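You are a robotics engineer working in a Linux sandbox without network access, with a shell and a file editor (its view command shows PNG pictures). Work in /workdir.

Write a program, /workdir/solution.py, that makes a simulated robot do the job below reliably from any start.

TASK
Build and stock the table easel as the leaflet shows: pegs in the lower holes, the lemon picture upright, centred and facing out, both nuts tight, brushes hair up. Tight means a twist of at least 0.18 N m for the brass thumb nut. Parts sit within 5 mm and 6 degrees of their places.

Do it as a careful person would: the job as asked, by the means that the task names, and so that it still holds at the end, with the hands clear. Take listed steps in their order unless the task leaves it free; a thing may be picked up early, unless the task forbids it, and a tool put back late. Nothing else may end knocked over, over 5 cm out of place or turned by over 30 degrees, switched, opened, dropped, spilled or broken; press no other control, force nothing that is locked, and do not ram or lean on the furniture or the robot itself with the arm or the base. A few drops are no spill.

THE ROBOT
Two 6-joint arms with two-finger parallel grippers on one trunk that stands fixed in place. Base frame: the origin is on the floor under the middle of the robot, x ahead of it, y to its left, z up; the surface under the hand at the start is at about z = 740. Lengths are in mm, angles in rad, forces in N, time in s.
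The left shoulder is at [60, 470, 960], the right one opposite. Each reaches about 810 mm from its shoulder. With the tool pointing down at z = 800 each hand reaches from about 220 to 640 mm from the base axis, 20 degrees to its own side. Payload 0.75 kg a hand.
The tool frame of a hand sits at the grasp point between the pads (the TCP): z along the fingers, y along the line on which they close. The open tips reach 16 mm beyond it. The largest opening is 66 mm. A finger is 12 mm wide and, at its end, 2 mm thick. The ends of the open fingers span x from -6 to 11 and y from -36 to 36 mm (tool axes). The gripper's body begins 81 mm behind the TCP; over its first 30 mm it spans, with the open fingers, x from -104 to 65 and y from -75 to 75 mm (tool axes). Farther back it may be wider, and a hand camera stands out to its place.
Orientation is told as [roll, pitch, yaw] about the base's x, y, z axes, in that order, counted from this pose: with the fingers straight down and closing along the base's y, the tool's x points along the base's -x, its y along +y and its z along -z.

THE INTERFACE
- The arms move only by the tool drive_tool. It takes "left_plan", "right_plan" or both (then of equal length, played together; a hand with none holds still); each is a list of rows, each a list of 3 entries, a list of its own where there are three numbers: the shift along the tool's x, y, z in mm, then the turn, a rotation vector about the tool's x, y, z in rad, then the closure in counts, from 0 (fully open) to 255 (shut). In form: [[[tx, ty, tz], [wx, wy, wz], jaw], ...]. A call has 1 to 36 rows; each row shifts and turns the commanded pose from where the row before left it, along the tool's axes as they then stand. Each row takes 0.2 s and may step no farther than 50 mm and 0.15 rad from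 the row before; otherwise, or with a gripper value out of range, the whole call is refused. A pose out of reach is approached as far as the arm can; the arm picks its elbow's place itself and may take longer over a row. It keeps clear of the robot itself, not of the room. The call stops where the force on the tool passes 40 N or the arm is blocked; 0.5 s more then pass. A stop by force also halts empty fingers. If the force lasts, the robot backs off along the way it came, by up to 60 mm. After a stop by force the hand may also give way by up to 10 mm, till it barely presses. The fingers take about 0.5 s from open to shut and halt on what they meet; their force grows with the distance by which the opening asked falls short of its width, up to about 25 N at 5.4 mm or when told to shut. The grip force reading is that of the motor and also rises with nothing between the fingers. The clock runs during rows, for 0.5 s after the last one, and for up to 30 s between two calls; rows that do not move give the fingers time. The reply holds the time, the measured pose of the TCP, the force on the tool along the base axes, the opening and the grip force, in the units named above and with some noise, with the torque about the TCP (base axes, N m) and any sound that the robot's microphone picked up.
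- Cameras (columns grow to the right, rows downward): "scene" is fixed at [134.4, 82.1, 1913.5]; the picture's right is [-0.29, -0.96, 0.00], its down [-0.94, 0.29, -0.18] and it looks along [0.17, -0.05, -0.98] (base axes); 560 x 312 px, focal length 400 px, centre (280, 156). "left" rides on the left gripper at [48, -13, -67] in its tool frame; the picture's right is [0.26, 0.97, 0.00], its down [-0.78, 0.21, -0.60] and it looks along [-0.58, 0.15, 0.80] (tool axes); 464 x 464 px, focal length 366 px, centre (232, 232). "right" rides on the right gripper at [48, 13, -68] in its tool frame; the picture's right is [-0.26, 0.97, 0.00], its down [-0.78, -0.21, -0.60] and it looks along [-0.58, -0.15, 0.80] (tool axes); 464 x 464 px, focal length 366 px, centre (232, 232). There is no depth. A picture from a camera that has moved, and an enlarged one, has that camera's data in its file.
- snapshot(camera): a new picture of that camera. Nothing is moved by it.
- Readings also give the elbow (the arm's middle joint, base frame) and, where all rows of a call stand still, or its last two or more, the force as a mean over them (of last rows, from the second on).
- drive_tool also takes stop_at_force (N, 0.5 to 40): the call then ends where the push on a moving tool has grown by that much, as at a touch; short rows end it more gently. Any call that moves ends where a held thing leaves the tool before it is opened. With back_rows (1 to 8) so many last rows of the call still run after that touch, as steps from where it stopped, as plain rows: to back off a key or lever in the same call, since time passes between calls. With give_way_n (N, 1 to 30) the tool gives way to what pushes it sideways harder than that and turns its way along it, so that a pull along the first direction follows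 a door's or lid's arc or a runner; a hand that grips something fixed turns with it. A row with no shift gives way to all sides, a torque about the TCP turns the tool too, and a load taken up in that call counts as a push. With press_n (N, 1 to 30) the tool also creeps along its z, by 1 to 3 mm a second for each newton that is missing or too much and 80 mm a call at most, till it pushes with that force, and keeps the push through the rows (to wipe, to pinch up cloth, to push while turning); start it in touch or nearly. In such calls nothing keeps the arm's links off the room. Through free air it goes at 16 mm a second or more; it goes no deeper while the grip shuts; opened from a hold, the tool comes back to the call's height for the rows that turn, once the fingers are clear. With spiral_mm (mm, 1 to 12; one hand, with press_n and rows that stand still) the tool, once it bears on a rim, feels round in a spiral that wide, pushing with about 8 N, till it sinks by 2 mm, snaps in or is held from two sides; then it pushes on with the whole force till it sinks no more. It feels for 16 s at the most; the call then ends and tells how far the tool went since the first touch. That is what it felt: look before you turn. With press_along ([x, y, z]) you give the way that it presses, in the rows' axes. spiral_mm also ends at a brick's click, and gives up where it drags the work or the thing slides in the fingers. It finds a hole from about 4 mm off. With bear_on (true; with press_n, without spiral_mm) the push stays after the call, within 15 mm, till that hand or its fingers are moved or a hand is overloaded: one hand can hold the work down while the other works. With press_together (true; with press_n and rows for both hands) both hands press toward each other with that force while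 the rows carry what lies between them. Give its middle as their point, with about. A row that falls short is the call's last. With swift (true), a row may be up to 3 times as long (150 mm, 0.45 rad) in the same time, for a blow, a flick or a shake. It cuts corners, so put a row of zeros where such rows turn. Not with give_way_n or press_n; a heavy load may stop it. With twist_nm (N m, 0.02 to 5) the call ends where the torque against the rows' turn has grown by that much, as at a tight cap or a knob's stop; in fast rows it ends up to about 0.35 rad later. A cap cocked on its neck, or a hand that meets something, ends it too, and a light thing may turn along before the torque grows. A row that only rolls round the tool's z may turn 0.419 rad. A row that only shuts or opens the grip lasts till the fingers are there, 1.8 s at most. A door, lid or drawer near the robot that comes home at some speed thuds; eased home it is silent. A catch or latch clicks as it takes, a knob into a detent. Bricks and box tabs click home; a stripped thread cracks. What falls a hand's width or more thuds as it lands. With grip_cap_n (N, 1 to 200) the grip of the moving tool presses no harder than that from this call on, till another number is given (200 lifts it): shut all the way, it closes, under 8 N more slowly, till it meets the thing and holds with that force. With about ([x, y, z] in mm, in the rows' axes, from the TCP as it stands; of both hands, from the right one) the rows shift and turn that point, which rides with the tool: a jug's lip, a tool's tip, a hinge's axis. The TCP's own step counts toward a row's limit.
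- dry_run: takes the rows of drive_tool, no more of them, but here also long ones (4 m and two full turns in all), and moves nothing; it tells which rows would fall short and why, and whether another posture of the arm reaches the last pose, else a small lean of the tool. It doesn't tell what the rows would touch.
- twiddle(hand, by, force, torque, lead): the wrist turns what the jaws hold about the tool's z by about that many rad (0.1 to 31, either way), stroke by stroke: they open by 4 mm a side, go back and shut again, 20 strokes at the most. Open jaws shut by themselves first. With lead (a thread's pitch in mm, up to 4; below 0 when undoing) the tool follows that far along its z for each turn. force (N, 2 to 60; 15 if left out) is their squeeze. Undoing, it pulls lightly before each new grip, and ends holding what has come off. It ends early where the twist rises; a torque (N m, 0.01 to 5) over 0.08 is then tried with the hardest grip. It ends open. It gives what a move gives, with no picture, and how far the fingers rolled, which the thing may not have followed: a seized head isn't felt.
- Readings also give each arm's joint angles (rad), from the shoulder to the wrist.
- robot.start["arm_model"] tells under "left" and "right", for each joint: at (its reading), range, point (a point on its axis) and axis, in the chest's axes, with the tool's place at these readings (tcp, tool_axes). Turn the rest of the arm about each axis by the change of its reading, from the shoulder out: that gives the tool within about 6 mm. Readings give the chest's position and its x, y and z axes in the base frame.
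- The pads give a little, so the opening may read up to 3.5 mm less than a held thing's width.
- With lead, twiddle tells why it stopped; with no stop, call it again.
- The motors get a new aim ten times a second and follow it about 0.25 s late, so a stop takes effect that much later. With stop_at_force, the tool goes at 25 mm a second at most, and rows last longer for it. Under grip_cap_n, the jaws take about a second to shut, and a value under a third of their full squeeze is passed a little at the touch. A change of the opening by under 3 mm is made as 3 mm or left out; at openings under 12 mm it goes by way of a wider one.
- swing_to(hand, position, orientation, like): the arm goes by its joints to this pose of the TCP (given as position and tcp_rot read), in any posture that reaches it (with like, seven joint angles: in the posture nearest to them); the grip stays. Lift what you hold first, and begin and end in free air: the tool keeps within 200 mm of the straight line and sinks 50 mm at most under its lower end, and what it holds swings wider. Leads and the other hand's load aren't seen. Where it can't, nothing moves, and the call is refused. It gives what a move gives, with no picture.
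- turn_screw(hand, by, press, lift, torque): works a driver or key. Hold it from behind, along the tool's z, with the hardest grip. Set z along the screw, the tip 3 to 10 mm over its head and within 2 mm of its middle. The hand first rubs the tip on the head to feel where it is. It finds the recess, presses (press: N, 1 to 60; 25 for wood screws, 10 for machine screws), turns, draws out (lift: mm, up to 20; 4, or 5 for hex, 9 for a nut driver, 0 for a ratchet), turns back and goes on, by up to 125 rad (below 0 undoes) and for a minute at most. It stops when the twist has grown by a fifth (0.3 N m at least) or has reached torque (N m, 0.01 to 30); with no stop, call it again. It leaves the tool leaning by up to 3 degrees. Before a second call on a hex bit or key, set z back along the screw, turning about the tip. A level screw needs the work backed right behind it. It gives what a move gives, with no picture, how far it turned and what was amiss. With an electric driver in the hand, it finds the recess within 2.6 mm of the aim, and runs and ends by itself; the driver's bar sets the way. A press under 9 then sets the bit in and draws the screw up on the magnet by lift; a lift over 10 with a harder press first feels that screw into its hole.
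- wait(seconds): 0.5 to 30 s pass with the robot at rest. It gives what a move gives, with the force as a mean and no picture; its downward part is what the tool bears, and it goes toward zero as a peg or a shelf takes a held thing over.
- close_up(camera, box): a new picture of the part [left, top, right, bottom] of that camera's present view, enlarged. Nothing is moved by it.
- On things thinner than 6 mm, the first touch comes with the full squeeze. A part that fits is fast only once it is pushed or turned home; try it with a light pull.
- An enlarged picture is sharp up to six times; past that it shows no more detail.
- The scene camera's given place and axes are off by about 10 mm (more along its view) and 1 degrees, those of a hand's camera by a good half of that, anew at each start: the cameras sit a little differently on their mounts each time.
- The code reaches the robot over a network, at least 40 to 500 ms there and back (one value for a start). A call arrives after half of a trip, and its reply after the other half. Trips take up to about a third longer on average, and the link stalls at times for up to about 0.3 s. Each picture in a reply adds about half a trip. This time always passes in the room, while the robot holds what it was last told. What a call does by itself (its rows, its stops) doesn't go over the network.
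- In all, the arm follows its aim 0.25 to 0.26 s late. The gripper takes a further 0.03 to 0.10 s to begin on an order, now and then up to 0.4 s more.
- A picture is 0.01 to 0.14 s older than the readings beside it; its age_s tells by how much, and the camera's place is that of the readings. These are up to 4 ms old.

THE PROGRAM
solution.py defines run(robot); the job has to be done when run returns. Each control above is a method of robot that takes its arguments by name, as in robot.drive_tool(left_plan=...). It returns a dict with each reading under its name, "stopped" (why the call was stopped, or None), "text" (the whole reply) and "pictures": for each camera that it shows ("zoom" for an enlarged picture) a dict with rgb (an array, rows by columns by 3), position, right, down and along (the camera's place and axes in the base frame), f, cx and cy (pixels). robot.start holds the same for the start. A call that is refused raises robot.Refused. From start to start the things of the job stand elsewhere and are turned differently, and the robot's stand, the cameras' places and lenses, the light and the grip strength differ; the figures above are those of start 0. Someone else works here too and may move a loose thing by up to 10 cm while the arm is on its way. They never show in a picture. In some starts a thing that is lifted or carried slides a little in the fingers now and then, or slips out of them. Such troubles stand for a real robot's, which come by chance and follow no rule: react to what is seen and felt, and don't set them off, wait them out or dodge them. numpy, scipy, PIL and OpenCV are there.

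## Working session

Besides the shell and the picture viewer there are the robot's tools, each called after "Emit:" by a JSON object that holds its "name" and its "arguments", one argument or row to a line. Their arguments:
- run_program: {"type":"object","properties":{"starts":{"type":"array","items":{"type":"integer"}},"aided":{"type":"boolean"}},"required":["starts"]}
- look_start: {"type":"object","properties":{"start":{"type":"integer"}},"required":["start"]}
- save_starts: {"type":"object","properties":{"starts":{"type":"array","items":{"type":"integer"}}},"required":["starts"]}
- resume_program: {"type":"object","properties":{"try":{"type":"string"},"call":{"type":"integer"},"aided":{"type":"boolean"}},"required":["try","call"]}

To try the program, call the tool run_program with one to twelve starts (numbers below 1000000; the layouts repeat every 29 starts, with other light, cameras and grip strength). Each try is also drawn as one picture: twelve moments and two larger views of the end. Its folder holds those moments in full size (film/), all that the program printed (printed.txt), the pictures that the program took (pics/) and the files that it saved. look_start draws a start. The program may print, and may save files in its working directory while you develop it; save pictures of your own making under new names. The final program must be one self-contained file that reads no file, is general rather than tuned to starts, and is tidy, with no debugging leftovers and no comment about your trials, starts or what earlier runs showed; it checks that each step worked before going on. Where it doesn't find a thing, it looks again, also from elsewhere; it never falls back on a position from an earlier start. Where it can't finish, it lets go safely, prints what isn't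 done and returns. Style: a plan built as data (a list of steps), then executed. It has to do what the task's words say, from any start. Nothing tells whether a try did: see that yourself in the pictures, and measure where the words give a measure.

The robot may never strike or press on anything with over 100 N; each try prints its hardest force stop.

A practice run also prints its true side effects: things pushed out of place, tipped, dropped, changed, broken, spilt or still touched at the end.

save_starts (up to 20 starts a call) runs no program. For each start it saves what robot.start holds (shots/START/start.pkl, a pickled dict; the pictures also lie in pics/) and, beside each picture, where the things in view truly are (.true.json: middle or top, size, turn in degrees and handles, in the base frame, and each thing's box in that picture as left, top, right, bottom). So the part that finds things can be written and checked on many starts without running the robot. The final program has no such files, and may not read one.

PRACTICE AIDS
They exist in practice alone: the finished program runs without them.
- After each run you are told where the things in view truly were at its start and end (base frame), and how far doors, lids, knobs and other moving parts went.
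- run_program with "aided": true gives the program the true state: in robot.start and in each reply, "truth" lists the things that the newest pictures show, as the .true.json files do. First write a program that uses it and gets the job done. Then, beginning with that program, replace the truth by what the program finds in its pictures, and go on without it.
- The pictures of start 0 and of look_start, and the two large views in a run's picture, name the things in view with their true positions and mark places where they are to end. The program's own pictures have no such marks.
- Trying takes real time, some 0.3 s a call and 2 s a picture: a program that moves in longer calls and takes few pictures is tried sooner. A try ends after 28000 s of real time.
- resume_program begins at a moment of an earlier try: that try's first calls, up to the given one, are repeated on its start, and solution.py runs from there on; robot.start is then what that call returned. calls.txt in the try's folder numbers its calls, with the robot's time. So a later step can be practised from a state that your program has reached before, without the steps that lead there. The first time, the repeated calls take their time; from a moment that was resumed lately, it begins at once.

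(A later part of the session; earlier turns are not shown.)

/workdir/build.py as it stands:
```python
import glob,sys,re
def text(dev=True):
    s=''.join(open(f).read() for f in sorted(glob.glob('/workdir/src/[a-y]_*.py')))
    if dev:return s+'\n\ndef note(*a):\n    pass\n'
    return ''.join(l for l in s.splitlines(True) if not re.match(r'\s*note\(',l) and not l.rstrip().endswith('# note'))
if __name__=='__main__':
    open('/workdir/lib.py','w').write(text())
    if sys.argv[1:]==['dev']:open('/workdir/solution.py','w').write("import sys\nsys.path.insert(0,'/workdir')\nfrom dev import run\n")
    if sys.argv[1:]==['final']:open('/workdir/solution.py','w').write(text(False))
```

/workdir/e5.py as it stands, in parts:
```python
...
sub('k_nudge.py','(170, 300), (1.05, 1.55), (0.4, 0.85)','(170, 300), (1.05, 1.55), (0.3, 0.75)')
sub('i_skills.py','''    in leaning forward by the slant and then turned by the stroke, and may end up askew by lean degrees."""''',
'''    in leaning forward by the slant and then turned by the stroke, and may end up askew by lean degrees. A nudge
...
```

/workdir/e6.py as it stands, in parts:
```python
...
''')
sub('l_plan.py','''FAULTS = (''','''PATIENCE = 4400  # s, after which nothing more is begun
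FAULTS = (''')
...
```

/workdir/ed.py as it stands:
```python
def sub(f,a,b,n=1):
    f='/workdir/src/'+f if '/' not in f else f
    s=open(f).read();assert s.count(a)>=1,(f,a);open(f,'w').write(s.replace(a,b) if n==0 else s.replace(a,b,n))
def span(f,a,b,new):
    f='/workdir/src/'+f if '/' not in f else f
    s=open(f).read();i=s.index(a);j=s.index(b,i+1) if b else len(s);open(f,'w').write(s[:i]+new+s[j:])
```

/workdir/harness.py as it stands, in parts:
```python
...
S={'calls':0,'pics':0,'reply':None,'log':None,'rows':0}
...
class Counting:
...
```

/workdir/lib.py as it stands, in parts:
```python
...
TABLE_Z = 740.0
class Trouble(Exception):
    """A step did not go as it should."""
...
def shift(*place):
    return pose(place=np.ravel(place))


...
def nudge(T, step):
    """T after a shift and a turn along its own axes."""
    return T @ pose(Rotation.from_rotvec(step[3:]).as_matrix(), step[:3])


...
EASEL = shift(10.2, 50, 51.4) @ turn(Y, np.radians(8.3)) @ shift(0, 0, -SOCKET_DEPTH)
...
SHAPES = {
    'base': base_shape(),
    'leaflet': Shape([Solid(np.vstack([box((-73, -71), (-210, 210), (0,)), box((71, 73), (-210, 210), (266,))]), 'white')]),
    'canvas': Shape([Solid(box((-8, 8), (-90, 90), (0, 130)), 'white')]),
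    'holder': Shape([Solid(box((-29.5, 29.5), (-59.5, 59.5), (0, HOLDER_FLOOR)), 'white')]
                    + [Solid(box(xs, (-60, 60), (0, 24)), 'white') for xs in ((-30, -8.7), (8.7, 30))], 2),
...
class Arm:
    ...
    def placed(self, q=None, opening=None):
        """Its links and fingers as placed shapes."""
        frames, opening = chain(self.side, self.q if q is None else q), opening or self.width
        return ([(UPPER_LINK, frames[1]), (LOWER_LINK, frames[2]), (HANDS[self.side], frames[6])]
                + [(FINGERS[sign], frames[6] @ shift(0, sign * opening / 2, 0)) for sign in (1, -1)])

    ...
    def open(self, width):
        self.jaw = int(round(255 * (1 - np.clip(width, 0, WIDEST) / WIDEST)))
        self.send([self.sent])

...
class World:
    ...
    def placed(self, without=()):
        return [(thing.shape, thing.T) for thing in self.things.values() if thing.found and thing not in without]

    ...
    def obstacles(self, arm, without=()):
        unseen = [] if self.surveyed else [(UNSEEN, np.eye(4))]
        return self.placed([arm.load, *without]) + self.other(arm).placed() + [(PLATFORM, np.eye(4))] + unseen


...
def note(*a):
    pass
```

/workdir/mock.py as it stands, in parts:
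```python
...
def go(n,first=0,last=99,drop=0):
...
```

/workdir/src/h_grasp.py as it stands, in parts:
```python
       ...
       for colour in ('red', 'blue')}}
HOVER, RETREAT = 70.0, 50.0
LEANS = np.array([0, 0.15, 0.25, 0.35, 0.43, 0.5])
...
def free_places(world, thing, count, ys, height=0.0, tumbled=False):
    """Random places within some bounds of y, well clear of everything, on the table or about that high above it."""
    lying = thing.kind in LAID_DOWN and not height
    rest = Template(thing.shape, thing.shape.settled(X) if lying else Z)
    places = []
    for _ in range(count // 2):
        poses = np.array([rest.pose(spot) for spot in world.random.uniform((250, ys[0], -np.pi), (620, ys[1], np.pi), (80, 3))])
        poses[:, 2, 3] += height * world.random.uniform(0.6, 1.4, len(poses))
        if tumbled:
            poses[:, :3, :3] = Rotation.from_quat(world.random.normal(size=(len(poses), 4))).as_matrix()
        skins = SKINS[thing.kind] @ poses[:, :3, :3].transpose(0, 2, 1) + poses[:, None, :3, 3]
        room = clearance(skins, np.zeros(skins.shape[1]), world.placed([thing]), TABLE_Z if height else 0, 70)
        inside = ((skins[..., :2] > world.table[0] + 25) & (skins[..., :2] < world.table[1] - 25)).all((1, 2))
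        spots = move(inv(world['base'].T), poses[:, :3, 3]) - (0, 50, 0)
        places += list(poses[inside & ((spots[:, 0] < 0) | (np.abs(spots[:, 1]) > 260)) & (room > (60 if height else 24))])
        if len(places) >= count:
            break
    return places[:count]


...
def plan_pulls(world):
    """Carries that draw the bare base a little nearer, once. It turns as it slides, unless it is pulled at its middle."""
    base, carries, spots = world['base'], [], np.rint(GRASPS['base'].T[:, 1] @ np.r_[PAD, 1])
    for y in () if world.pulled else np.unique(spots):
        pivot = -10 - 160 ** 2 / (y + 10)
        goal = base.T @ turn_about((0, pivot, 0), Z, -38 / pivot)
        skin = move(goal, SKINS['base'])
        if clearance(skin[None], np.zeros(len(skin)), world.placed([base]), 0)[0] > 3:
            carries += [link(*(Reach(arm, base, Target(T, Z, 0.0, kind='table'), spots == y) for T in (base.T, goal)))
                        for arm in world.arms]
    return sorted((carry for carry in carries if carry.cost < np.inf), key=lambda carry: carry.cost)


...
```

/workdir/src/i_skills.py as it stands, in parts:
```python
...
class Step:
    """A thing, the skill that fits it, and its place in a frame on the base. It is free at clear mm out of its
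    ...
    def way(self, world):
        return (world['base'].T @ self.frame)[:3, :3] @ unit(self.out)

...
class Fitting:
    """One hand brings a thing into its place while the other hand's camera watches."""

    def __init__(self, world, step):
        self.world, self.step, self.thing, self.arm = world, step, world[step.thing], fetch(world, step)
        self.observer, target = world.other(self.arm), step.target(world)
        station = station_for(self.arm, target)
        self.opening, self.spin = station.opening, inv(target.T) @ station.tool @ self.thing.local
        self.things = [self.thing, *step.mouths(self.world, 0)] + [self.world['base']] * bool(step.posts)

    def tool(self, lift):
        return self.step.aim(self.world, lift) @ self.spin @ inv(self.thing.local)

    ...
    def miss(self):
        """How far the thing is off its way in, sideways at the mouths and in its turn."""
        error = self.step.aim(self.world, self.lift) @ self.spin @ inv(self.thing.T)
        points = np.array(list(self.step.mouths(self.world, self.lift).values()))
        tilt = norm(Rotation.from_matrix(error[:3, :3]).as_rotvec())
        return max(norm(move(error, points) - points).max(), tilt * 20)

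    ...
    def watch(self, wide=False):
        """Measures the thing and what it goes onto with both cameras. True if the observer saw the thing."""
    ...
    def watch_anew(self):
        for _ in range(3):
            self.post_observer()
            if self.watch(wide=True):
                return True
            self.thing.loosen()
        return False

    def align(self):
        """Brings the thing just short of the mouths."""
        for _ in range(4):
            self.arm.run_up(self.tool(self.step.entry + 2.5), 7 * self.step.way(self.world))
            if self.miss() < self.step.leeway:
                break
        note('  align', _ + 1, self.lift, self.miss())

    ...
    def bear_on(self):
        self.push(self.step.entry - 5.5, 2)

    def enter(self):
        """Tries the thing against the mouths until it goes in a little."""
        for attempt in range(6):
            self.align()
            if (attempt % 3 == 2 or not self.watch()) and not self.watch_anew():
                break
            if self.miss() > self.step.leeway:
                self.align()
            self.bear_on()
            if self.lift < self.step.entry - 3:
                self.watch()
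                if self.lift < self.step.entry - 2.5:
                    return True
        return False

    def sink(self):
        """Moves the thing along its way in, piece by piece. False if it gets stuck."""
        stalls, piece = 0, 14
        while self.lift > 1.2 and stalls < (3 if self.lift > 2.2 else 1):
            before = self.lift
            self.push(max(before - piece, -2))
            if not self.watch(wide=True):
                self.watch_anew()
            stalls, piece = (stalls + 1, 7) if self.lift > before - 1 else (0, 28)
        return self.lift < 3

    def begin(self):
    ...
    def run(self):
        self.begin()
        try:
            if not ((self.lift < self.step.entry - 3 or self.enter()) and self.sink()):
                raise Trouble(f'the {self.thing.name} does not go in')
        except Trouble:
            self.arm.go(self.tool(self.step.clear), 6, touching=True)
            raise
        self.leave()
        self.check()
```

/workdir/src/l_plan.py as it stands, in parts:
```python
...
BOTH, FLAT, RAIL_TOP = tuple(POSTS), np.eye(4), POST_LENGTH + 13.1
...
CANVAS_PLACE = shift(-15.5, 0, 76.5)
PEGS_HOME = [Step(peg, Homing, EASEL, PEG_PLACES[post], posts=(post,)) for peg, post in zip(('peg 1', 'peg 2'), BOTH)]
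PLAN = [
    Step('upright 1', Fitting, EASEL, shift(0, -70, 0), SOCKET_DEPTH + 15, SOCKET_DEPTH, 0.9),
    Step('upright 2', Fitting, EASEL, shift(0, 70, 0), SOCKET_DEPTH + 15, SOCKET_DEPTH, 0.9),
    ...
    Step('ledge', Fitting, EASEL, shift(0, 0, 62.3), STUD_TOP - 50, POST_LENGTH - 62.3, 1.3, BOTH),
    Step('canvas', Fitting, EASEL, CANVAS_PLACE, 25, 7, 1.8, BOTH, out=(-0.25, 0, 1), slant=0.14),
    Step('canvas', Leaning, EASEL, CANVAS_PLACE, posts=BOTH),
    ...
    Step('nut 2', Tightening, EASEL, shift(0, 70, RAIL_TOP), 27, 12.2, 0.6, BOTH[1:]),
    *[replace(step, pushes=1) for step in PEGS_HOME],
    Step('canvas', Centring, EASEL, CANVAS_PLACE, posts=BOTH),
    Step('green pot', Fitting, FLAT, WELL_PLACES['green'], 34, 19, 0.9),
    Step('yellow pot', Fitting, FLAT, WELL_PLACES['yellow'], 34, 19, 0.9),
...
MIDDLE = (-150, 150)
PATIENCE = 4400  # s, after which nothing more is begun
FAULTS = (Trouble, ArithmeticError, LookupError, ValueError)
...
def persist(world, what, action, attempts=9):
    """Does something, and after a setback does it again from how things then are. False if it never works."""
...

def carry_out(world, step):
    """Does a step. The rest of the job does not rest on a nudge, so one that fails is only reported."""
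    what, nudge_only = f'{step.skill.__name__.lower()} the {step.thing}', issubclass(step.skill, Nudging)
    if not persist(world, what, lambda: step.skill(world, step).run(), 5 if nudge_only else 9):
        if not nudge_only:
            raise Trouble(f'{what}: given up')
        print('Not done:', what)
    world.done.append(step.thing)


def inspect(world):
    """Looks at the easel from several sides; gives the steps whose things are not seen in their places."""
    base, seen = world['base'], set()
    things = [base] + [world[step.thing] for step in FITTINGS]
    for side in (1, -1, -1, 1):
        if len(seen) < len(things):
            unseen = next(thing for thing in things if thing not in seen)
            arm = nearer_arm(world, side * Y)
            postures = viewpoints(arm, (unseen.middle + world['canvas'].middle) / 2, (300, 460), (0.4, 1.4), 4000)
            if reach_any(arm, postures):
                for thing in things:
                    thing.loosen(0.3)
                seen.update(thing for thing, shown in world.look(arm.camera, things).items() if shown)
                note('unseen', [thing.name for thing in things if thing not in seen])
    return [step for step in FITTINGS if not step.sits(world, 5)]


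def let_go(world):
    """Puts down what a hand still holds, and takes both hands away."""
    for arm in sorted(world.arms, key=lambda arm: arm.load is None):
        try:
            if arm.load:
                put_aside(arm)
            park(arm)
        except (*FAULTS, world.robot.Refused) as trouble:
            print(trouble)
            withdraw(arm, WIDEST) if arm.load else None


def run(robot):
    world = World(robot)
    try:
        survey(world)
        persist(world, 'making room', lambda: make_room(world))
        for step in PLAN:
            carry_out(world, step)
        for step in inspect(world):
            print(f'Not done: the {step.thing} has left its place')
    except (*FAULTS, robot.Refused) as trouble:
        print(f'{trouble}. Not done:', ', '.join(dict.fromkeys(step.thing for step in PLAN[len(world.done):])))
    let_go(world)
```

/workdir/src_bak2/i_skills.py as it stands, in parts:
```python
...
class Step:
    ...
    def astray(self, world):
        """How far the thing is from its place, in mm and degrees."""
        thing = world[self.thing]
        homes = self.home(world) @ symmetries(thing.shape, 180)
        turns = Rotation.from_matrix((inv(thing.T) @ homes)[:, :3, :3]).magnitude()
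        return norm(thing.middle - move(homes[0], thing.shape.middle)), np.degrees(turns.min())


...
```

View /workdir/v/d.jpg

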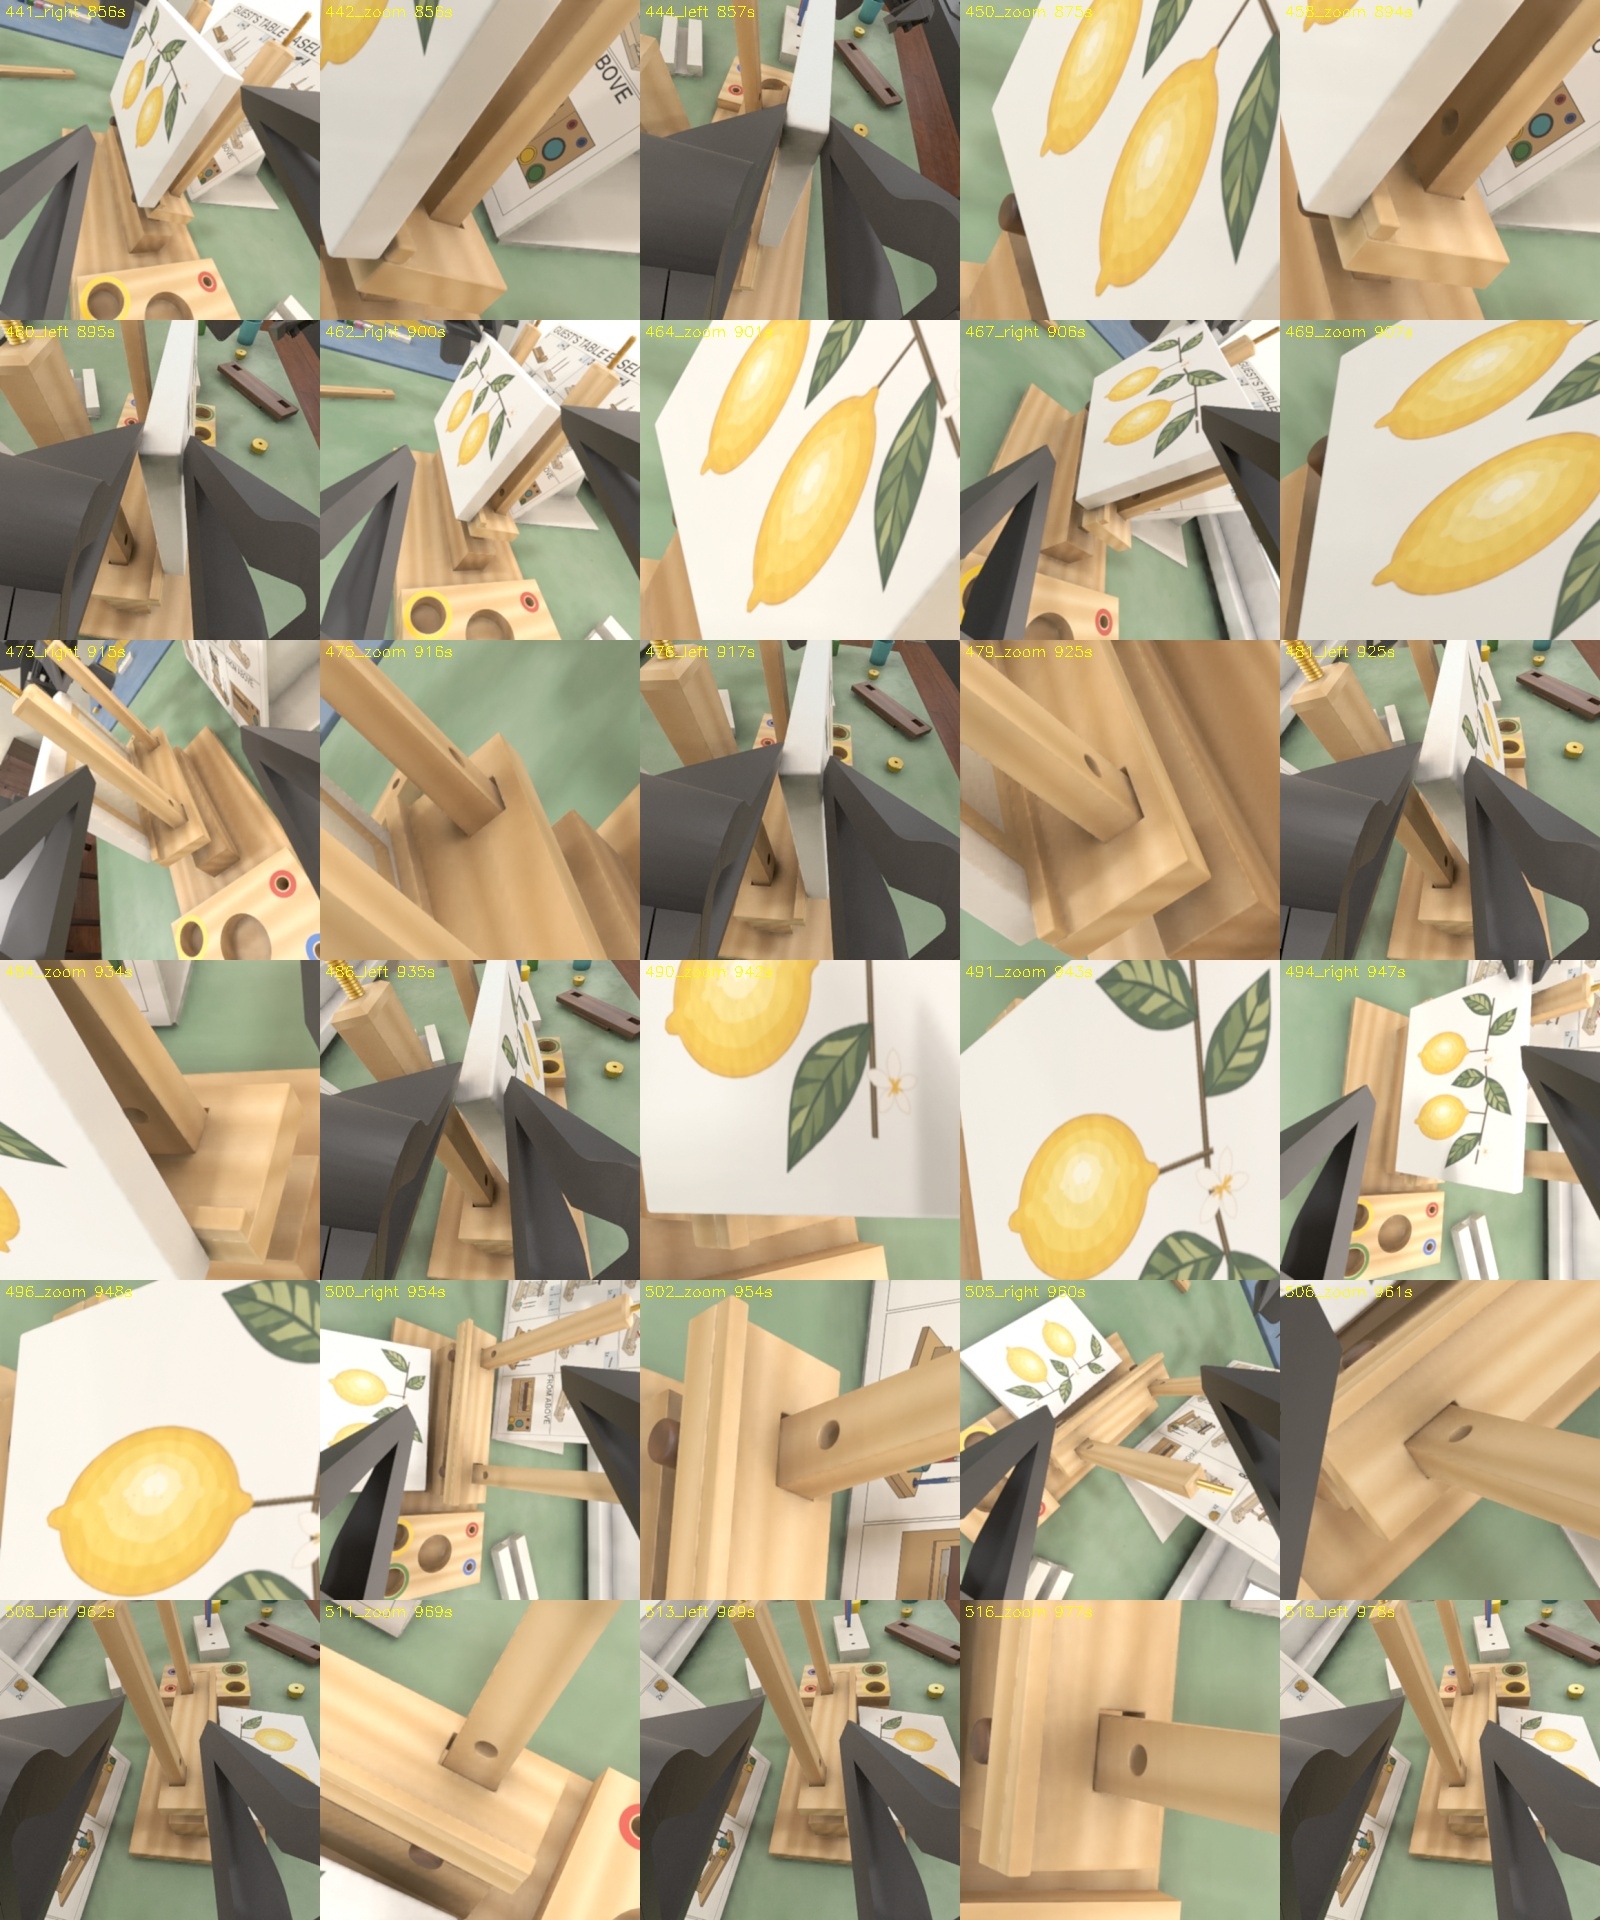

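```bash
cd /workdir; python3 - <<'E'
from ed import *
sub('i_skills.py','''    """One hand brings a thing into its place while the other hand's camera watches."""
''','''    """One hand brings a thing into its place while the other hand's camera watches."""
    ASTRAY = 7.0  # mm off its way in, from which on the thing may have caught on something
''')
span('i_skills.py','    def enter(self):','    def sink(self):','''    def back_out(self):
        """Draws the thing back before its place; straight out at first if it is astray."""
        if self.miss() > self.ASTRAY:
            note('  astray', self.lift, self.miss())
            out = np.clip(self.step.clear - self.lift, 3, self.step.clear) * self.step.way(self.world)
            self.arm.go(shift(out) @ self.arm.T, 6, touching=True)
        self.arm.go(self.tool(self.step.clear), 6, touching=True)

    def enter(self):
        """Tries the thing against the mouths until it goes in a little."""
        for attempt in range(6):
            if self.miss() > self.ASTRAY:
                self.back_out()
            self.align()
            if (attempt % 3 == 2 or not self.watch()) and not self.watch_anew():
                break
            if self.miss() > self.ASTRAY:
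                continue
            if self.miss() > self.step.leeway:
                self.align()
            self.bear_on()
            if self.lift < self.step.entry - 3:
                self.watch()
                if self.lift < self.step.entry - 2.5 and self.miss() < self.ASTRAY:
                    return True
        return False

''')
sub('i_skills.py',"        return self.lift < 3\n","        return self.lift < 3 and self.miss() < self.ASTRAY + 2\n")
sub('i_skills.py',"""        except Trouble:
            self.arm.go(self.tool(self.step.clear), 6, touching=True)
            raise""","""        except Trouble:
            self.back_out()
            raise""")
sub('h_grasp.py','''    places = []
    for _ in range(count // 2):''','''    places, obstacles = [], world.placed([thing])
    if thing.shape.radius < 40 and not (height or world.pulled or world.done):
        obstacles.append((SHAPES['base'], shift(-PULL, 0, 0) @ world['base'].T))
    for _ in range(count // 2):''')
sub('h_grasp.py',"np.zeros(skins.shape[1]), world.placed([thing]), TABLE_Z if height else 0, 70)","np.zeros(skins.shape[1]), obstacles, TABLE_Z if height else 0, 70)")
sub('h_grasp.py','''on the table or about that high above it."""''','''on the table or about that high above it.
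    Small things also keep clear of where the base may yet be pulled."""''')
sub('h_grasp.py',"Z, -38 / pivot)","Z, -PULL / pivot)")
sub('h_grasp.py',"HOVER, RETREAT = 70.0, 50.0","HOVER, RETREAT, PULL = 70.0, 50.0, 38.0")
sub('l_plan.py',"CANVAS_PLACE, 25, 7, 1.8","CANVAS_PLACE, 33, 7, 1.8")
sub('l_plan.py',"""    *[replace(step, pushes=1) for step in PEGS_HOME],
    Step('canvas', Centring, EASEL, CANVAS_PLACE, posts=BOTH),
""","""    *TOUCH_UPS,
""")
sub('l_plan.py',"PLAN = [\n","TOUCH_UPS = [*(replace(step, pushes=1) for step in PEGS_HOME), Step('canvas', Centring, EASEL, CANVAS_PLACE, posts=BOTH)]\nPLAN = [\n")
sub('l_plan.py',"PATIENCE = 4400","PATIENCE = 8000")
span('l_plan.py','def carry_out(world, step):','def inspect(','''def carry_out(world, step):
    """Does a step and tells whether it worked. The rest of the job rests on every step but a nudge."""
    what, nudge_only = f'{step.skill.__name__.lower()} the {step.thing}', issubclass(step.skill, Nudging)
    worked = persist(world, what, lambda: step.skill(world, step).run(), 5 if nudge_only else 9)
    if not worked:
        if not nudge_only:
            raise Trouble(f'{what}: given up')
        print('Not done:', what)
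    world.done.append(step.thing)
    return worked


''')
sub('l_plan.py','def let_go(world):','''def touch_up(world):
    """Nudges back what has crept out of its place, and tells what is still amiss."""
    amiss = [step.thing for step in inspect(world)]
    for step in TOUCH_UPS:
        if step.thing in amiss and world.time < PATIENCE and carry_out(world, step):
            amiss.remove(step.thing)
    for name in amiss:
        print(f'Not done: the {name} has left its place')


def let_go(world):''')
sub('l_plan.py',"""        for step in inspect(world):
            print(f'Not done: the {step.thing} has left its place')
""","""        touch_up(world)
""")
E
python3 build.py; cat mock.py | head -70
```

```text
"""kinematic mock: finds planning failures and python errors offline"""
import os,sys;os.environ['NOOV']='1'
from harness import *
import harness,t_plan
C=dict(rows=0,calls=0,pics=0,width=20,acts=[])
def call(w,control,**k):
    C['calls']+=1;r={'stopped':None}
    for a in w.arms:
        if a.name+'_plan' in k:
            C['rows']+=len(k[a.name+'_plan']);q=a.q
            for _ in range(4):q=a.sent-a.lag(q)
            a.joints.moved(q);a.width=(C['width'] if 'grip_cap_n' in k else a.width if a.load or a.width==C['width'] else 0) if a.jaw==255 else WIDEST*(1-a.jaw/255)
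            a.wrench=np.zeros((2,3))
    return r
def study(w,pictures,things):
    C['pics']+=len(pictures)
    f=C.get('f')
    if isinstance(f,Tightening):f.nut.local=f.nut.local@shift(0,0,max(.2,6.3-LEAD*f.nut.turned)-f.lift)
    return {t:[True]*len(pictures) for t in things if t.found}
World.picture=lambda *a:None
def scan(a):C['pics']+=1;return {t:True for t in a.world.things.values() if t.found}
def sweep(w,wanted,around):raise Trouble('unknown')
World.call=call;World.study=study;lib.scan=scan;lib.sweep=sweep
World.track=lambda w,p,t:[True]*len(p)
def meas(f,p,anew):f.suppose((13*(f.thing.name=='peg 1'),0,0,0,0)[C['pushed']]);return True
Homing.measure=meas
ap1=Homing.approach
def aph(f):
    a,g,sh=ap1(f);C['acts'].append(f"{a.name[0]}{'du'[int(g[2,0]>0)]}{sh:.0f}/{slack(a.q):.2f}");C['width']=13;return a,g,sh
Homing.approach=aph
sl0=Homing.slide
def sl(f,*a):sl0(f,*a);C['pushed']+=1
Homing.slide=sl
World.time=0
take0=lib.take
def take(thing,carry):
    C['width']=carry.width-1;C['acts'].append(f"{carry.arm.name[0].upper()}{carry.cost:.0f}"+(f'/{carry.pick.lean}' if carry.pick.lean else '')+{'fitted':'','table':'>','aloft':'^'}[carry.target.kind]);T0=thing.T;take0(thing,carry)
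    if C.get('drop') and thing.kind!='canvas' and thing.name not in C['dropped']:
        w=carry.arm.world;C['dropped'].add(thing.name);ts=[t for t in templates(thing) if t.lift==0 and np.ptp(t.corners[:,2])<(57 if thing.kind in KEPT_UPRIGHT else 30)];t=ts[RND.integers(len(ts))]
        for k in range(500):
            T=t.pose(np.r_[move(T0,thing.shape.middle)[:2]*(1-k/1000)+RND.normal(0,25+k/10,2),RND.uniform(-3.14,3.14)])
            sk=move(T,SKINS[thing.kind])[None]
            if clearance(sk,np.zeros(sk.shape[1]),w.placed([thing]),0)[0]>6:break
        carry.arm.load=None;thing.put(T,flat_doubt(1,.01));carry.arm.open(40);C['acts'].append('!%s!'%'xyzXYZ'[np.r_[-T[2,:3],T[2,:3]].argmax()]);raise Trouble('dropped')
lib.take=take
def pr(*s):
    s=' '.join(s)
    if 'dropped' not in s and not s.endswith('done'):C['acts'].append('{'+s.split(': ')[-1]+'}')
lib.print=pr
for cls in (Tightening,Nudging):
    def run(f,r=cls.run):
        C['f']=f;C['width']=24.5;C['pushed']=0
        if isinstance(f,Tightening):C['acts'].append(f'{f.arm.name[0].upper()}{f.stroke}')
        elif isinstance(f,Centring):f.thing.local=f.thing.local@shift(0,5*(-1)**N,0)
        elif isinstance(f,Leaning):f.thing.local=f.thing.local@turn(Y,-.06)
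        r(f);C['f']=None
    cls.run=run
ap0=Nudging.approach
def ap(f):
    a=ap0(f);C['pushed']=1;C['acts'].append(f"{a.name[0]}{np.degrees(angle_between(a.T[:3,2],f.line()[2])):.0f}");return a
Nudging.approach=ap
pull0=lib.pull
def pull(b,c):
    C['width']=c.width-1;T=b.T;pull0(b,c);C['acts'].append(f'PULL{c.arm.name[0]}{c.cost:.1f}{gap(T,b.T)}')
lib.pull=pull
lib.scan_from=lambda a,*k:scan(a)
World.picture=lambda *a:None
CK={17:'263.3_0.14_-0.92',19:'334.0_-0.87_0.92'}
import re
for n in range(20,29):CK[n]=re.search(r'CHECKPOINT 0 t=\S+ (\S+)',open(f'runs/037_start{n}/log.txt').read())[1]
```

```bash
cd /workdir; sed -n 70,100p mock.py; (timeout 80 python3 -u mock.py 22:0:7 > v/100.txt 2>&1 & timeout 80 python3 -u mock.py 27:0:7 > v/114.txt 2>&1; wait); tail -12 v/100.txt v/114.txt; cat > dev.py <<'E'
import os;os.environ['NOOV']='1'
from harness import *
import calendar
def run(robot):
    S['log']=open('log.txt','w');S['t0']=time.time()
    S['limit']=min(calendar.timegm((time.gmtime().tm_year,12,24,21,22,0))-S['t0'],2400)
    lib.note=lambda *a:None if isinstance(a[0],World) else note(*a)
    try:lib.run(Counting(robot))
    except TimeoutError:print('cut off by the watchdog at wall',round(time.time()-S['t0']))
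    except Exception:print('CRASH',traceback.format_exc())
E
python3 -c "
import time,calendar;print(calendar.timegm((time.gmtime().tm_year,12,24,21,22,0))-time.time())"
```

```text
for n in range(20,29):CK[n]=re.search(r'CHECKPOINT 0 t=\S+ (\S+)',open(f'runs/037_start{n}/log.txt').read())[1]
def world_of(n):
    if n not in CK:return t_plan.ideal(n)
    w=load(CK[n])[0]
    class R: Refused=KeyError
    w.robot=R
    return w
def go(n,first=0,last=99,drop=0):
    global RND;RND=np.random.default_rng(n+100*drop);C.update(drop=drop,dropped=set())
    global N;N=n
    S['log']=open(f'v/mock{n}.log','w');w=world_of(n);w.robot.Refused=KeyError;out=[];t0=time.time();C.update(rows=0,calls=0,pics=0);C.pop('f',0)
    lib.note=lambda *a:None if isinstance(a[0],World) else note(*a)
    for a in w.arms:a.anchor()
    for th in w.things.values():
        if not th.found:th.put(free_places(w,th,4,(-400,400))[0],flat_doubt(.5,.01));out.append('?'+th.name)
    def attempt(name,fn):
        C['acts']=[];t1=time.time();r0=C['rows'];ok=True
        try:fn()
        except Trouble as e:C['acts'].append(f'FAIL({e})');ok=False
        out.append(name+' '+''.join(C['acts'])+(' %ds'%(time.time()-t1) if time.time()-t1>15 else ''));return ok
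    if not first:attempt('room',lambda:persist(w,'room',lambda:make_room(w)))
    for k,step in enumerate(PLAN[:last]):
        note('STEP',step.thing)
        if k<first or not attempt(step.thing[:3],lambda:carry_out(w,step)):
            for a in w.arms:a.load=None;a.joints.moved(Arm.PARKED);a.anchor()
            th=w[step.thing];w.relocate(th,step.home(w));th.put(th.T,doubt(1,.01),w['base']);w.done.append(step.thing)
    C.pop('f',0);attempt('end',lambda:(inspect(w),let_go(w)))
    print(n,w['base'].T[:2,3],*out,'cpu',round(time.time()-t0),'rows',C['rows'],C['calls'],C['pics'],sep='|',flush=True);return w
if __name__=='__main__':
    for a in sys.argv[1:]:go(*map(int,a.split(':')))
2503.158331632614
tail: option used in invalid context -- 1
```

```bash
cd /workdir; cat v/100.txt v/114.txt; python3 build.py dev; cat solution.py
```

```text
22|[512.84 201.97]|room |upr L1|upr L2|peg L0|peg L0|led L11>L6|can R8^L0|can l8|end |cpu|26|rows|1506|150|146
27|[510.2   96.58]|room  19s|upr L1|upr L1|peg R1|peg L0|led L10>L5|can R5|can l10|end |cpu|29|rows|1318|140|144
import sys
sys.path.insert(0,'/workdir')
from dev import run
```

Emit:
{"name": "run_program", "arguments": {
  "starts": [94,100,103,114,117,122]
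}}

```text
start 94: the program ran to its end; ended at 1587 s after 721 calls; force stops 0; side effects: ez rail is still touched; picture: runs/045_start94/film.png
truly, at the start (base frame, mm): easel upright middle [417.0, 273.0, 747.0], turned -82.0 degrees; ledge peg middle [658.0, -323.0, 763.0], turned -146.0 degrees; easel upright middle [452.0, 337.0, 747.0], turned -89.0 degrees; ledge peg middle [413.0, -402.0, 763.0], turned -87.0 degrees; canvas ledge middle [490.0, 553.0, 750.0], turned -8.0 degrees; small lemon canvas middle [691.0, -140.0, 811.0], turned -73.0 degrees; canvas clamp middle [344.0, -231.0, 750.0], turned 125.0 degrees; easel head rail middle [388.0, 424.0, 747.0], turned 22.0 degrees; teal water cup middle [327.0, -476.0, 768.0], turned 72.0 degrees; little yellow pot middle [482.0, -402.0, 760.0], turned -24.0 degrees; little green pot middle [451.0, -491.0, 760.0], turned -27.0 degrees; short red brush middle [501.0, -339.0, 819.0], turned -85.0 degrees; short blue brush middle [498.0, -299.0, 819.0], turned -85.0 degrees; brass thumb nut middle [362.0, -62.0, 748.0], turned 141.0 degrees; brass thumb nut middle [353.0, -380.0, 748.0], turned -116.0 degrees; easel base middle [514.0, 50.0, 767.0], turned -90.0 degrees
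truly, at the end (base frame, mm): easel upright middle [540.0, 30.0, 889.0], turned -90.0 degrees; easel upright middle [540.0, 170.0, 889.0], turned -90.0 degrees; canvas ledge middle [521.0, 99.0, 832.0], turned -90.0 degrees; small lemon canvas middle [527.0, 100.0, 901.0], turned -90.0 degrees; canvas clamp middle [545.0, 100.0, 966.0], turned -90.0 degrees; easel head rail middle [563.0, 99.0, 1024.0], turned -90.0 degrees; teal water cup middle [327.0, -476.0, 768.0], turned 72.0 degrees; little yellow pot middle [482.0, -402.0, 760.0], turned -24.0 degrees; short red brush middle [501.0, -339.0, 819.0], turned -85.0 degrees; short blue brush middle [498.0, -299.0, 819.0], turned -85.0 degrees; brass thumb nut middle [362.0, -62.0, 748.0], turned 141.0 degrees; brass thumb nut middle [353.0, -380.0, 748.0], turned -116.0 degrees; easel base middle [514.0, 50.0, 767.0], turned -90.0 degrees; leaflet middle [747.0, 283.0, 873.0], turned -96.0 degrees; canvas holder middle [682.0, -143.0, 752.0], turned -72.0 degrees; peg holder middle [496.0, -279.0, 752.0], turned -85.0 degrees
  437 s  making room: done
  517 s  fitting the upright 1: done
  578 s  fitting the upright 2: done
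  660 s  fitting the peg 1: done
  798 s  fitting the peg 2: done
  904 s  fitting the ledge: done
  998 s  fitting the canvas: done
 1011 s  leaning the canvas: done
 1163 s  fitting the clamp: done
 1315 s  fitting the rail: the rail does not go in
 1485 s  fitting the rail: the rail does not go in
cut off by the watchdog at wall 2398

start 100: the program ran to its end; ended at 1605 s after 685 calls; force stops 0; side effects: none; picture: runs/045_start100/film.png
truly, at the start (base frame, mm): easel upright middle [420.0, 315.0, 747.0], turned -91.0 degrees; ledge peg middle [503.0, -200.0, 747.0], turned -86.0 degrees; easel upright middle [404.0, 374.0, 747.0], turned -89.0 degrees; ledge peg middle [430.0, -419.0, 763.0], turned 130.0 degrees; canvas ledge middle [473.0, 569.0, 750.0], turned 161.0 degrees; small lemon canvas middle [570.0, -270.0, 811.0], turned -124.0 degrees; canvas clamp middle [417.0, -139.0, 750.0], turned -2.0 degrees; easel head rail middle [454.0, 451.0, 747.0], turned -6.0 degrees; teal water cup middle [309.0, -11.0, 768.0], turned -14.0 degrees; little yellow pot middle [358.0, -207.0, 760.0], turned 17.0 degrees; little green pot middle [405.0, 117.0, 760.0], turned 84.0 degrees; short red brush middle [444.0, -338.0, 819.0], turned -87.0 degrees; short blue brush middle [442.0, -298.0, 819.0], turned -87.0 degrees; brass thumb nut middle [328.0, 145.0, 748.0], turned -146.0 degrees; brass thumb nut middle [365.0, -385.0, 748.0], turned 68.0 degrees; peg holder middle [441.0, -278.0, 752.0], turned -87.0 degrees
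truly, at the end (base frame, mm): easel upright middle [542.0, 220.0, 889.0], turned -90.0 degrees; easel upright middle [542.0, 80.0, 889.0], turned -90.0 degrees; canvas ledge middle [522.0, 149.0, 832.0], turned -90.0 degrees; small lemon canvas middle [529.0, 149.0, 901.0], turned -90.0 degrees; canvas clamp middle [548.0, 151.0, 965.0], turned -90.0 degrees; easel head rail middle [563.0, 150.0, 998.0], turned -90.0 degrees; teal water cup middle [309.0, -11.0, 768.0], turned -14.0 degrees; little yellow pot middle [358.0, -207.0, 760.0], turned 17.0 degrees; little green pot middle [405.0, 117.0, 760.0], turned 84.0 degrees; short red brush middle [444.0, -338.0, 819.0], turned -87.0 degrees; short blue brush middle [442.0, -298.0, 819.0], turned -87.0 degrees; brass thumb nut middle [565.0, 81.0, 1017.0], turned -3.0 degrees; brass thumb nut middle [365.0, -385.0, 748.0], turned 68.0 degrees; easel base middle [514.0, 100.0, 767.0], turned -90.0 degrees; leaflet middle [758.0, 369.0, 873.0], turned -74.0 degrees
  182 s  making room: done
  229 s  fitting the upright 1: the upright 1 is not where it was
  375 s  fitting the upright 1: done
  465 s  fitting the upright 2: done
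  671 s  fitting the peg 1: done
  805 s  fitting the peg 2: done
 1001 s  fitting the ledge: done
 1070 s  fitting the canvas: done
 1083 s  leaning the canvas: done
 1194 s  fitting the clamp: done
 1351 s  fitting the rail: done
 1444 s  threading the nut 1: done
cut off by the watchdog at wall 2367

start 103: the program ran to its end; ended at 67 s after 21 calls; force stops 0; side effects: none; picture: runs/045_start103/film.png
truly, at the start (base frame, mm): easel upright middle [450.0, 417.0, 747.0], turned -87.0 degrees; ledge peg middle [632.0, 205.0, 763.0], turned -112.0 degrees; easel upright middle [457.0, 472.0, 747.0], turned -91.0 degrees; ledge peg middle [524.0, -74.0, 763.0], turned -86.0 degrees; canvas ledge middle [403.0, 685.0, 750.0], turned -90.0 degrees; small lemon canvas middle [662.0, -68.0, 811.0], turned -78.0 degrees; canvas clamp middle [360.0, -45.0, 750.0], turned -8.0 degrees; easel head rail middle [461.0, 545.0, 747.0], turned 178.0 degrees; teal water cup middle [307.0, -156.0, 768.0], turned -149.0 degrees; little yellow pot middle [627.0, -300.0, 760.0], turned 15.0 degrees; little green pot middle [323.0, 136.0, 760.0], turned -6.0 degrees; short red brush middle [432.0, -246.0, 819.0], turned -89.0 degrees; short blue brush middle [431.0, -206.0, 819.0], turned -89.0 degrees; brass thumb nut middle [635.0, 66.0, 748.0], turned 70.0 degrees; brass thumb nut middle [345.0, -260.0, 748.0], turned 58.0 degrees; peg holder middle [430.0, -186.0, 752.0], turned -89.0 degrees
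truly, at the end (base frame, mm): easel upright middle [450.0, 417.0, 747.0], turned -87.0 degrees; ledge peg middle [632.0, 205.0, 763.0], turned -112.0 degrees; easel upright middle [457.0, 472.0, 747.0], turned -91.0 degrees; ledge peg middle [524.0, -74.0, 763.0], turned -86.0 degrees; canvas ledge middle [403.0, 685.0, 750.0], turned -90.0 degrees; small lemon canvas middle [662.0, -68.0, 811.0], turned -78.0 degrees; canvas clamp middle [360.0, -45.0, 750.0], turned -8.0 degrees; easel head rail middle [461.0, 545.0, 747.0], turned 178.0 degrees; teal water cup middle [307.0, -156.0, 768.0], turned -149.0 degrees; little green pot middle [323.0, 136.0, 760.0], turned -6.0 degrees; short red brush middle [432.0, -246.0, 819.0], turned -89.0 degrees; short blue brush middle [431.0, -206.0, 819.0], turned -89.0 degrees; brass thumb nut middle [635.0, 66.0, 748.0], turned 70.0 degrees
the base has been lost from sight. Not done: upright 1, upright 2, peg 1, peg 2, ledge, canvas, clamp, rail, nut 1, nut 2, green pot, yellow pot, cup, red brush, blue brush

start 114: the program ran to its end; ended at 1547 s after 744 calls; force stops 0; side effects: ez nut is still touched; picture: runs/045_start114/film.png
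truly, at the start (base frame, mm): easel upright middle [478.0, 307.0, 747.0], turned -89.0 degrees; ledge peg middle [577.0, -280.0, 763.0], turned -48.0 degrees; easel upright middle [483.0, 381.0, 747.0], turned -82.0 degrees; ledge peg middle [396.0, 99.0, 763.0], turned 99.0 degrees; canvas ledge middle [428.0, 620.0, 750.0], turned -19.0 degrees; small lemon canvas middle [673.0, -183.0, 811.0], turned -121.0 degrees; canvas clamp middle [380.0, -148.0, 750.0], turned -2.0 degrees; easel head rail middle [440.0, 474.0, 747.0], turned -18.0 degrees; teal water cup middle [327.0, -371.0, 768.0], turned 159.0 degrees; little yellow pot middle [387.0, 38.0, 760.0], turned -50.0 degrees; little green pot middle [354.0, -61.0, 760.0], turned -82.0 degrees; short blue brush middle [482.0, -297.0, 819.0], turned -94.0 degrees; brass thumb nut middle [376.0, -274.0, 748.0], turned -47.0 degrees; brass thumb nut middle [262.0, -27.0, 748.0], turned -110.0 degrees; easel base middle [514.0, 100.0, 767.0], turned -90.0 degrees; peg holder middle [484.0, -277.0, 752.0], turned -94.0 degrees
truly, at the end (base frame, mm): easel upright middle [542.0, 220.0, 889.0], turned -90.0 degrees; easel upright middle [542.0, 81.0, 889.0], turned -90.0 degrees; canvas ledge middle [522.0, 150.0, 832.0], turned -90.0 degrees; small lemon canvas middle [528.0, 149.0, 901.0], turned -90.0 degrees; canvas clamp middle [548.0, 151.0, 965.0], turned -90.0 degrees; easel head rail middle [563.0, 151.0, 998.0], turned -90.0 degrees; teal water cup middle [327.0, -371.0, 768.0], turned 159.0 degrees; little yellow pot middle [387.0, 38.0, 760.0], turned -50.0 degrees; short red brush middle [479.0, -337.0, 819.0], turned -94.0 degrees; short blue brush middle [482.0, -297.0, 819.0], turned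 -94.0 degrees; brass thumb nut middle [566.0, 81.0, 1018.0], turned -85.0 degrees; easel base middle [514.0, 100.0, 767.0], turned -90.0 degrees; leaflet middle [766.0, 343.0, 873.0], turned -97.0 degrees
  248 s  making room: done
  376 s  fitting the upright 1: done
  402 s  fitting the upright 2: the left arm was stopped in row 10 (left hand): the held thing left the tool; the commanded pose is now the measured one
  404 s  the upright 2 has slipped out of the hand
  423 s  fitting the upright 2: the upright 2 is not where it was
  489 s  fitting the upright 2: done
  568 s  fitting the peg 1: done
  636 s  fitting the peg 2: done
  676 s  fitting the ledge: the left arm was stopped in row 8 (left hand): the held thing left the tool; the commanded pose is now the measured one
  678 s  the ledge has slipped out of the hand
  816 s  fitting the ledge: done
  915 s  fitting the canvas: done
  925 s  leaning the canvas: done
 1055 s  fitting the clamp: done
 1152 s  fitting the rail: the rail does not sit in its place
 1175 s  fitting the rail: the rail is not where it was
 1217 s  fitting the rail: the rail does not sit in its place
 1349 s  fitting the rail: done
 1488 s  threading the nut 1: done
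cut off by the watchdog at wall 2398

start 117: the program ran to its end; ended at 1557 s after 671 calls; force stops 0; side effects: ez nut is still touched; picture: runs/045_start117/film.png
truly, at the start (base frame, mm): easel upright middle [413.0, 322.0, 747.0], turned -92.0 degrees; ledge peg middle [301.0, -13.0, 763.0], turned 6.0 degrees; easel upright middle [441.0, 375.0, 747.0], turned -92.0 degrees; ledge peg middle [703.0, -193.0, 763.0], turned 85.0 degrees; canvas ledge middle [402.0, 607.0, 750.0], turned 156.0 degrees; small lemon canvas middle [596.0, -269.0, 811.0], turned -87.0 degrees; canvas clamp middle [330.0, 169.0, 750.0], turned -77.0 degrees; easel head rail middle [374.0, 459.0, 747.0], turned 22.0 degrees; teal water cup middle [348.0, -261.0, 768.0], turned 147.0 degrees; little yellow pot middle [525.0, -116.0, 760.0], turned 75.0 degrees; little green pot middle [384.0, -190.0, 760.0], turned -74.0 degrees; short red brush middle [461.0, -309.0, 819.0], turned -104.0 degrees; short blue brush middle [471.0, -270.0, 819.0], turned -104.0 degrees; brass thumb nut middle [349.0, 37.0, 748.0], turned 49.0 degrees; brass thumb nut middle [403.0, -38.0, 748.0], turned 117.0 degrees; peg holder middle [476.0, -251.0, 752.0], turned -104.0 degrees
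truly, at the end (base frame, mm): easel upright middle [543.0, 220.0, 889.0], turned -90.0 degrees; easel upright middle [542.0, 80.0, 889.0], turned -90.0 degrees; canvas ledge middle [522.0, 150.0, 832.0], turned -90.0 degrees; small lemon canvas middle [529.0, 149.0, 901.0], turned -90.0 degrees; canvas clamp middle [548.0, 150.0, 965.0], turned -90.0 degrees; easel head rail middle [563.0, 150.0, 998.0], turned 90.0 degrees; teal water cup middle [348.0, -261.0, 768.0], turned 147.0 degrees; little yellow pot middle [525.0, -116.0, 760.0], turned 75.0 degrees; short red brush middle [461.0, -309.0, 819.0], turned -104.0 degrees; short blue brush middle [471.0, -270.0, 819.0], turned -104.0 degrees; brass thumb nut middle [565.0, 81.0, 1017.0], turned -9.0 degrees; easel base middle [515.0, 100.0, 767.0], turned -90.0 degrees; leaflet middle [757.0, 369.0, 873.0], turned -104.0 degrees; peg holder middle [476.0, -251.0, 752.0], turned -104.0 degrees
  374 s  making room: done
  493 s  fitting the upright 1: done
  563 s  fitting the upright 2: done
  678 s  fitting the peg 1: done
  768 s  fitting the peg 2: done
  909 s  fitting the ledge: done
  987 s  fitting the canvas: done
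 1028 s  leaning the canvas: done
 1099 s  fitting the clamp: done
 1220 s  fitting the rail: done
 1362 s  threading the nut 1: done
cut off by the watchdog at wall 2412

start 122: the program ran to its end; ended at 1437 s after 703 calls; force stops 0; side effects: ez nut is still touched; picture: runs/045_start122/film.png
truly, at the start (base frame, mm): easel upright middle [513.0, 387.0, 747.0], turned -92.0 degrees; ledge peg middle [568.0, -70.0, 763.0], turned 74.0 degrees; easel upright middle [500.0, 430.0, 747.0], turned -90.0 degrees; ledge peg middle [546.0, -304.0, 763.0], turned 89.0 degrees; canvas ledge middle [462.0, 496.0, 750.0], turned -175.0 degrees; small lemon canvas middle [706.0, -135.0, 811.0], turned -61.0 degrees; canvas clamp middle [398.0, 231.0, 750.0], turned 99.0 degrees; easel head rail middle [537.0, 674.0, 747.0], turned -167.0 degrees; teal water cup middle [589.0, -377.0, 768.0], turned -71.0 degrees; little yellow pot middle [382.0, -315.0, 760.0], turned 59.0 degrees; little green pot middle [373.0, -232.0, 760.0], turned -175.0 degrees; short red brush middle [457.0, -252.0, 819.0], turned -104.0 degrees; short blue brush middle [467.0, -213.0, 819.0], turned -104.0 degrees; brass thumb nut middle [629.0, -266.0, 748.0], turned -93.0 degrees; brass thumb nut middle [617.0, -98.0, 748.0], turned -93.0 degrees; peg holder middle [472.0, -194.0, 752.0], turned -104.0 degrees
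truly, at the end (base frame, mm): easel upright middle [591.0, 130.0, 889.0], turned -91.0 degrees; easel upright middle [591.0, 270.0, 889.0], turned -90.0 degrees; canvas ledge middle [572.0, 200.0, 832.0], turned -90.0 degrees; small lemon canvas middle [578.0, 201.0, 901.0], turned -90.0 degrees; canvas clamp middle [597.0, 200.0, 966.0], turned -90.0 degrees; easel head rail middle [611.0, 201.0, 998.0], turned 90.0 degrees; teal water cup middle [589.0, -377.0, 768.0], turned -71.0 degrees; little yellow pot middle [382.0, -315.0, 760.0], turned 59.0 degrees; little green pot middle [373.0, -232.0, 760.0], turned -175.0 degrees; short red brush middle [457.0, -252.0, 819.0], turned -104.0 degrees; short blue brush middle [467.0, -213.0, 819.0], turned -104.0 degrees; brass thumb nut middle [629.0, -266.0, 748.0], turned -93.0 degrees; brass thumb nut middle [613.0, 130.0, 1015.0], turned 120.0 degrees; easel base middle [564.0, 150.0, 767.0], turned -90.0 degrees; leaflet middle [785.0, 400.0, 873.0], turned -90.0 degrees; canvas holder middle [690.0, -143.0, 752.0], turned -61.0 degrees
  127 s  making room: done
  202 s  fitting the upright 1: done
  262 s  fitting the upright 2: done
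  379 s  fitting the peg 1: done
  494 s  fitting the peg 2: done
  624 s  fitting the ledge: done
  714 s  fitting the canvas: done
  727 s  leaning the canvas: done
  820 s  fitting the clamp: done
  974 s  fitting the rail: done
 1095 s  threading the nut 1: done
cut off by the watchdog at wall 2397
```

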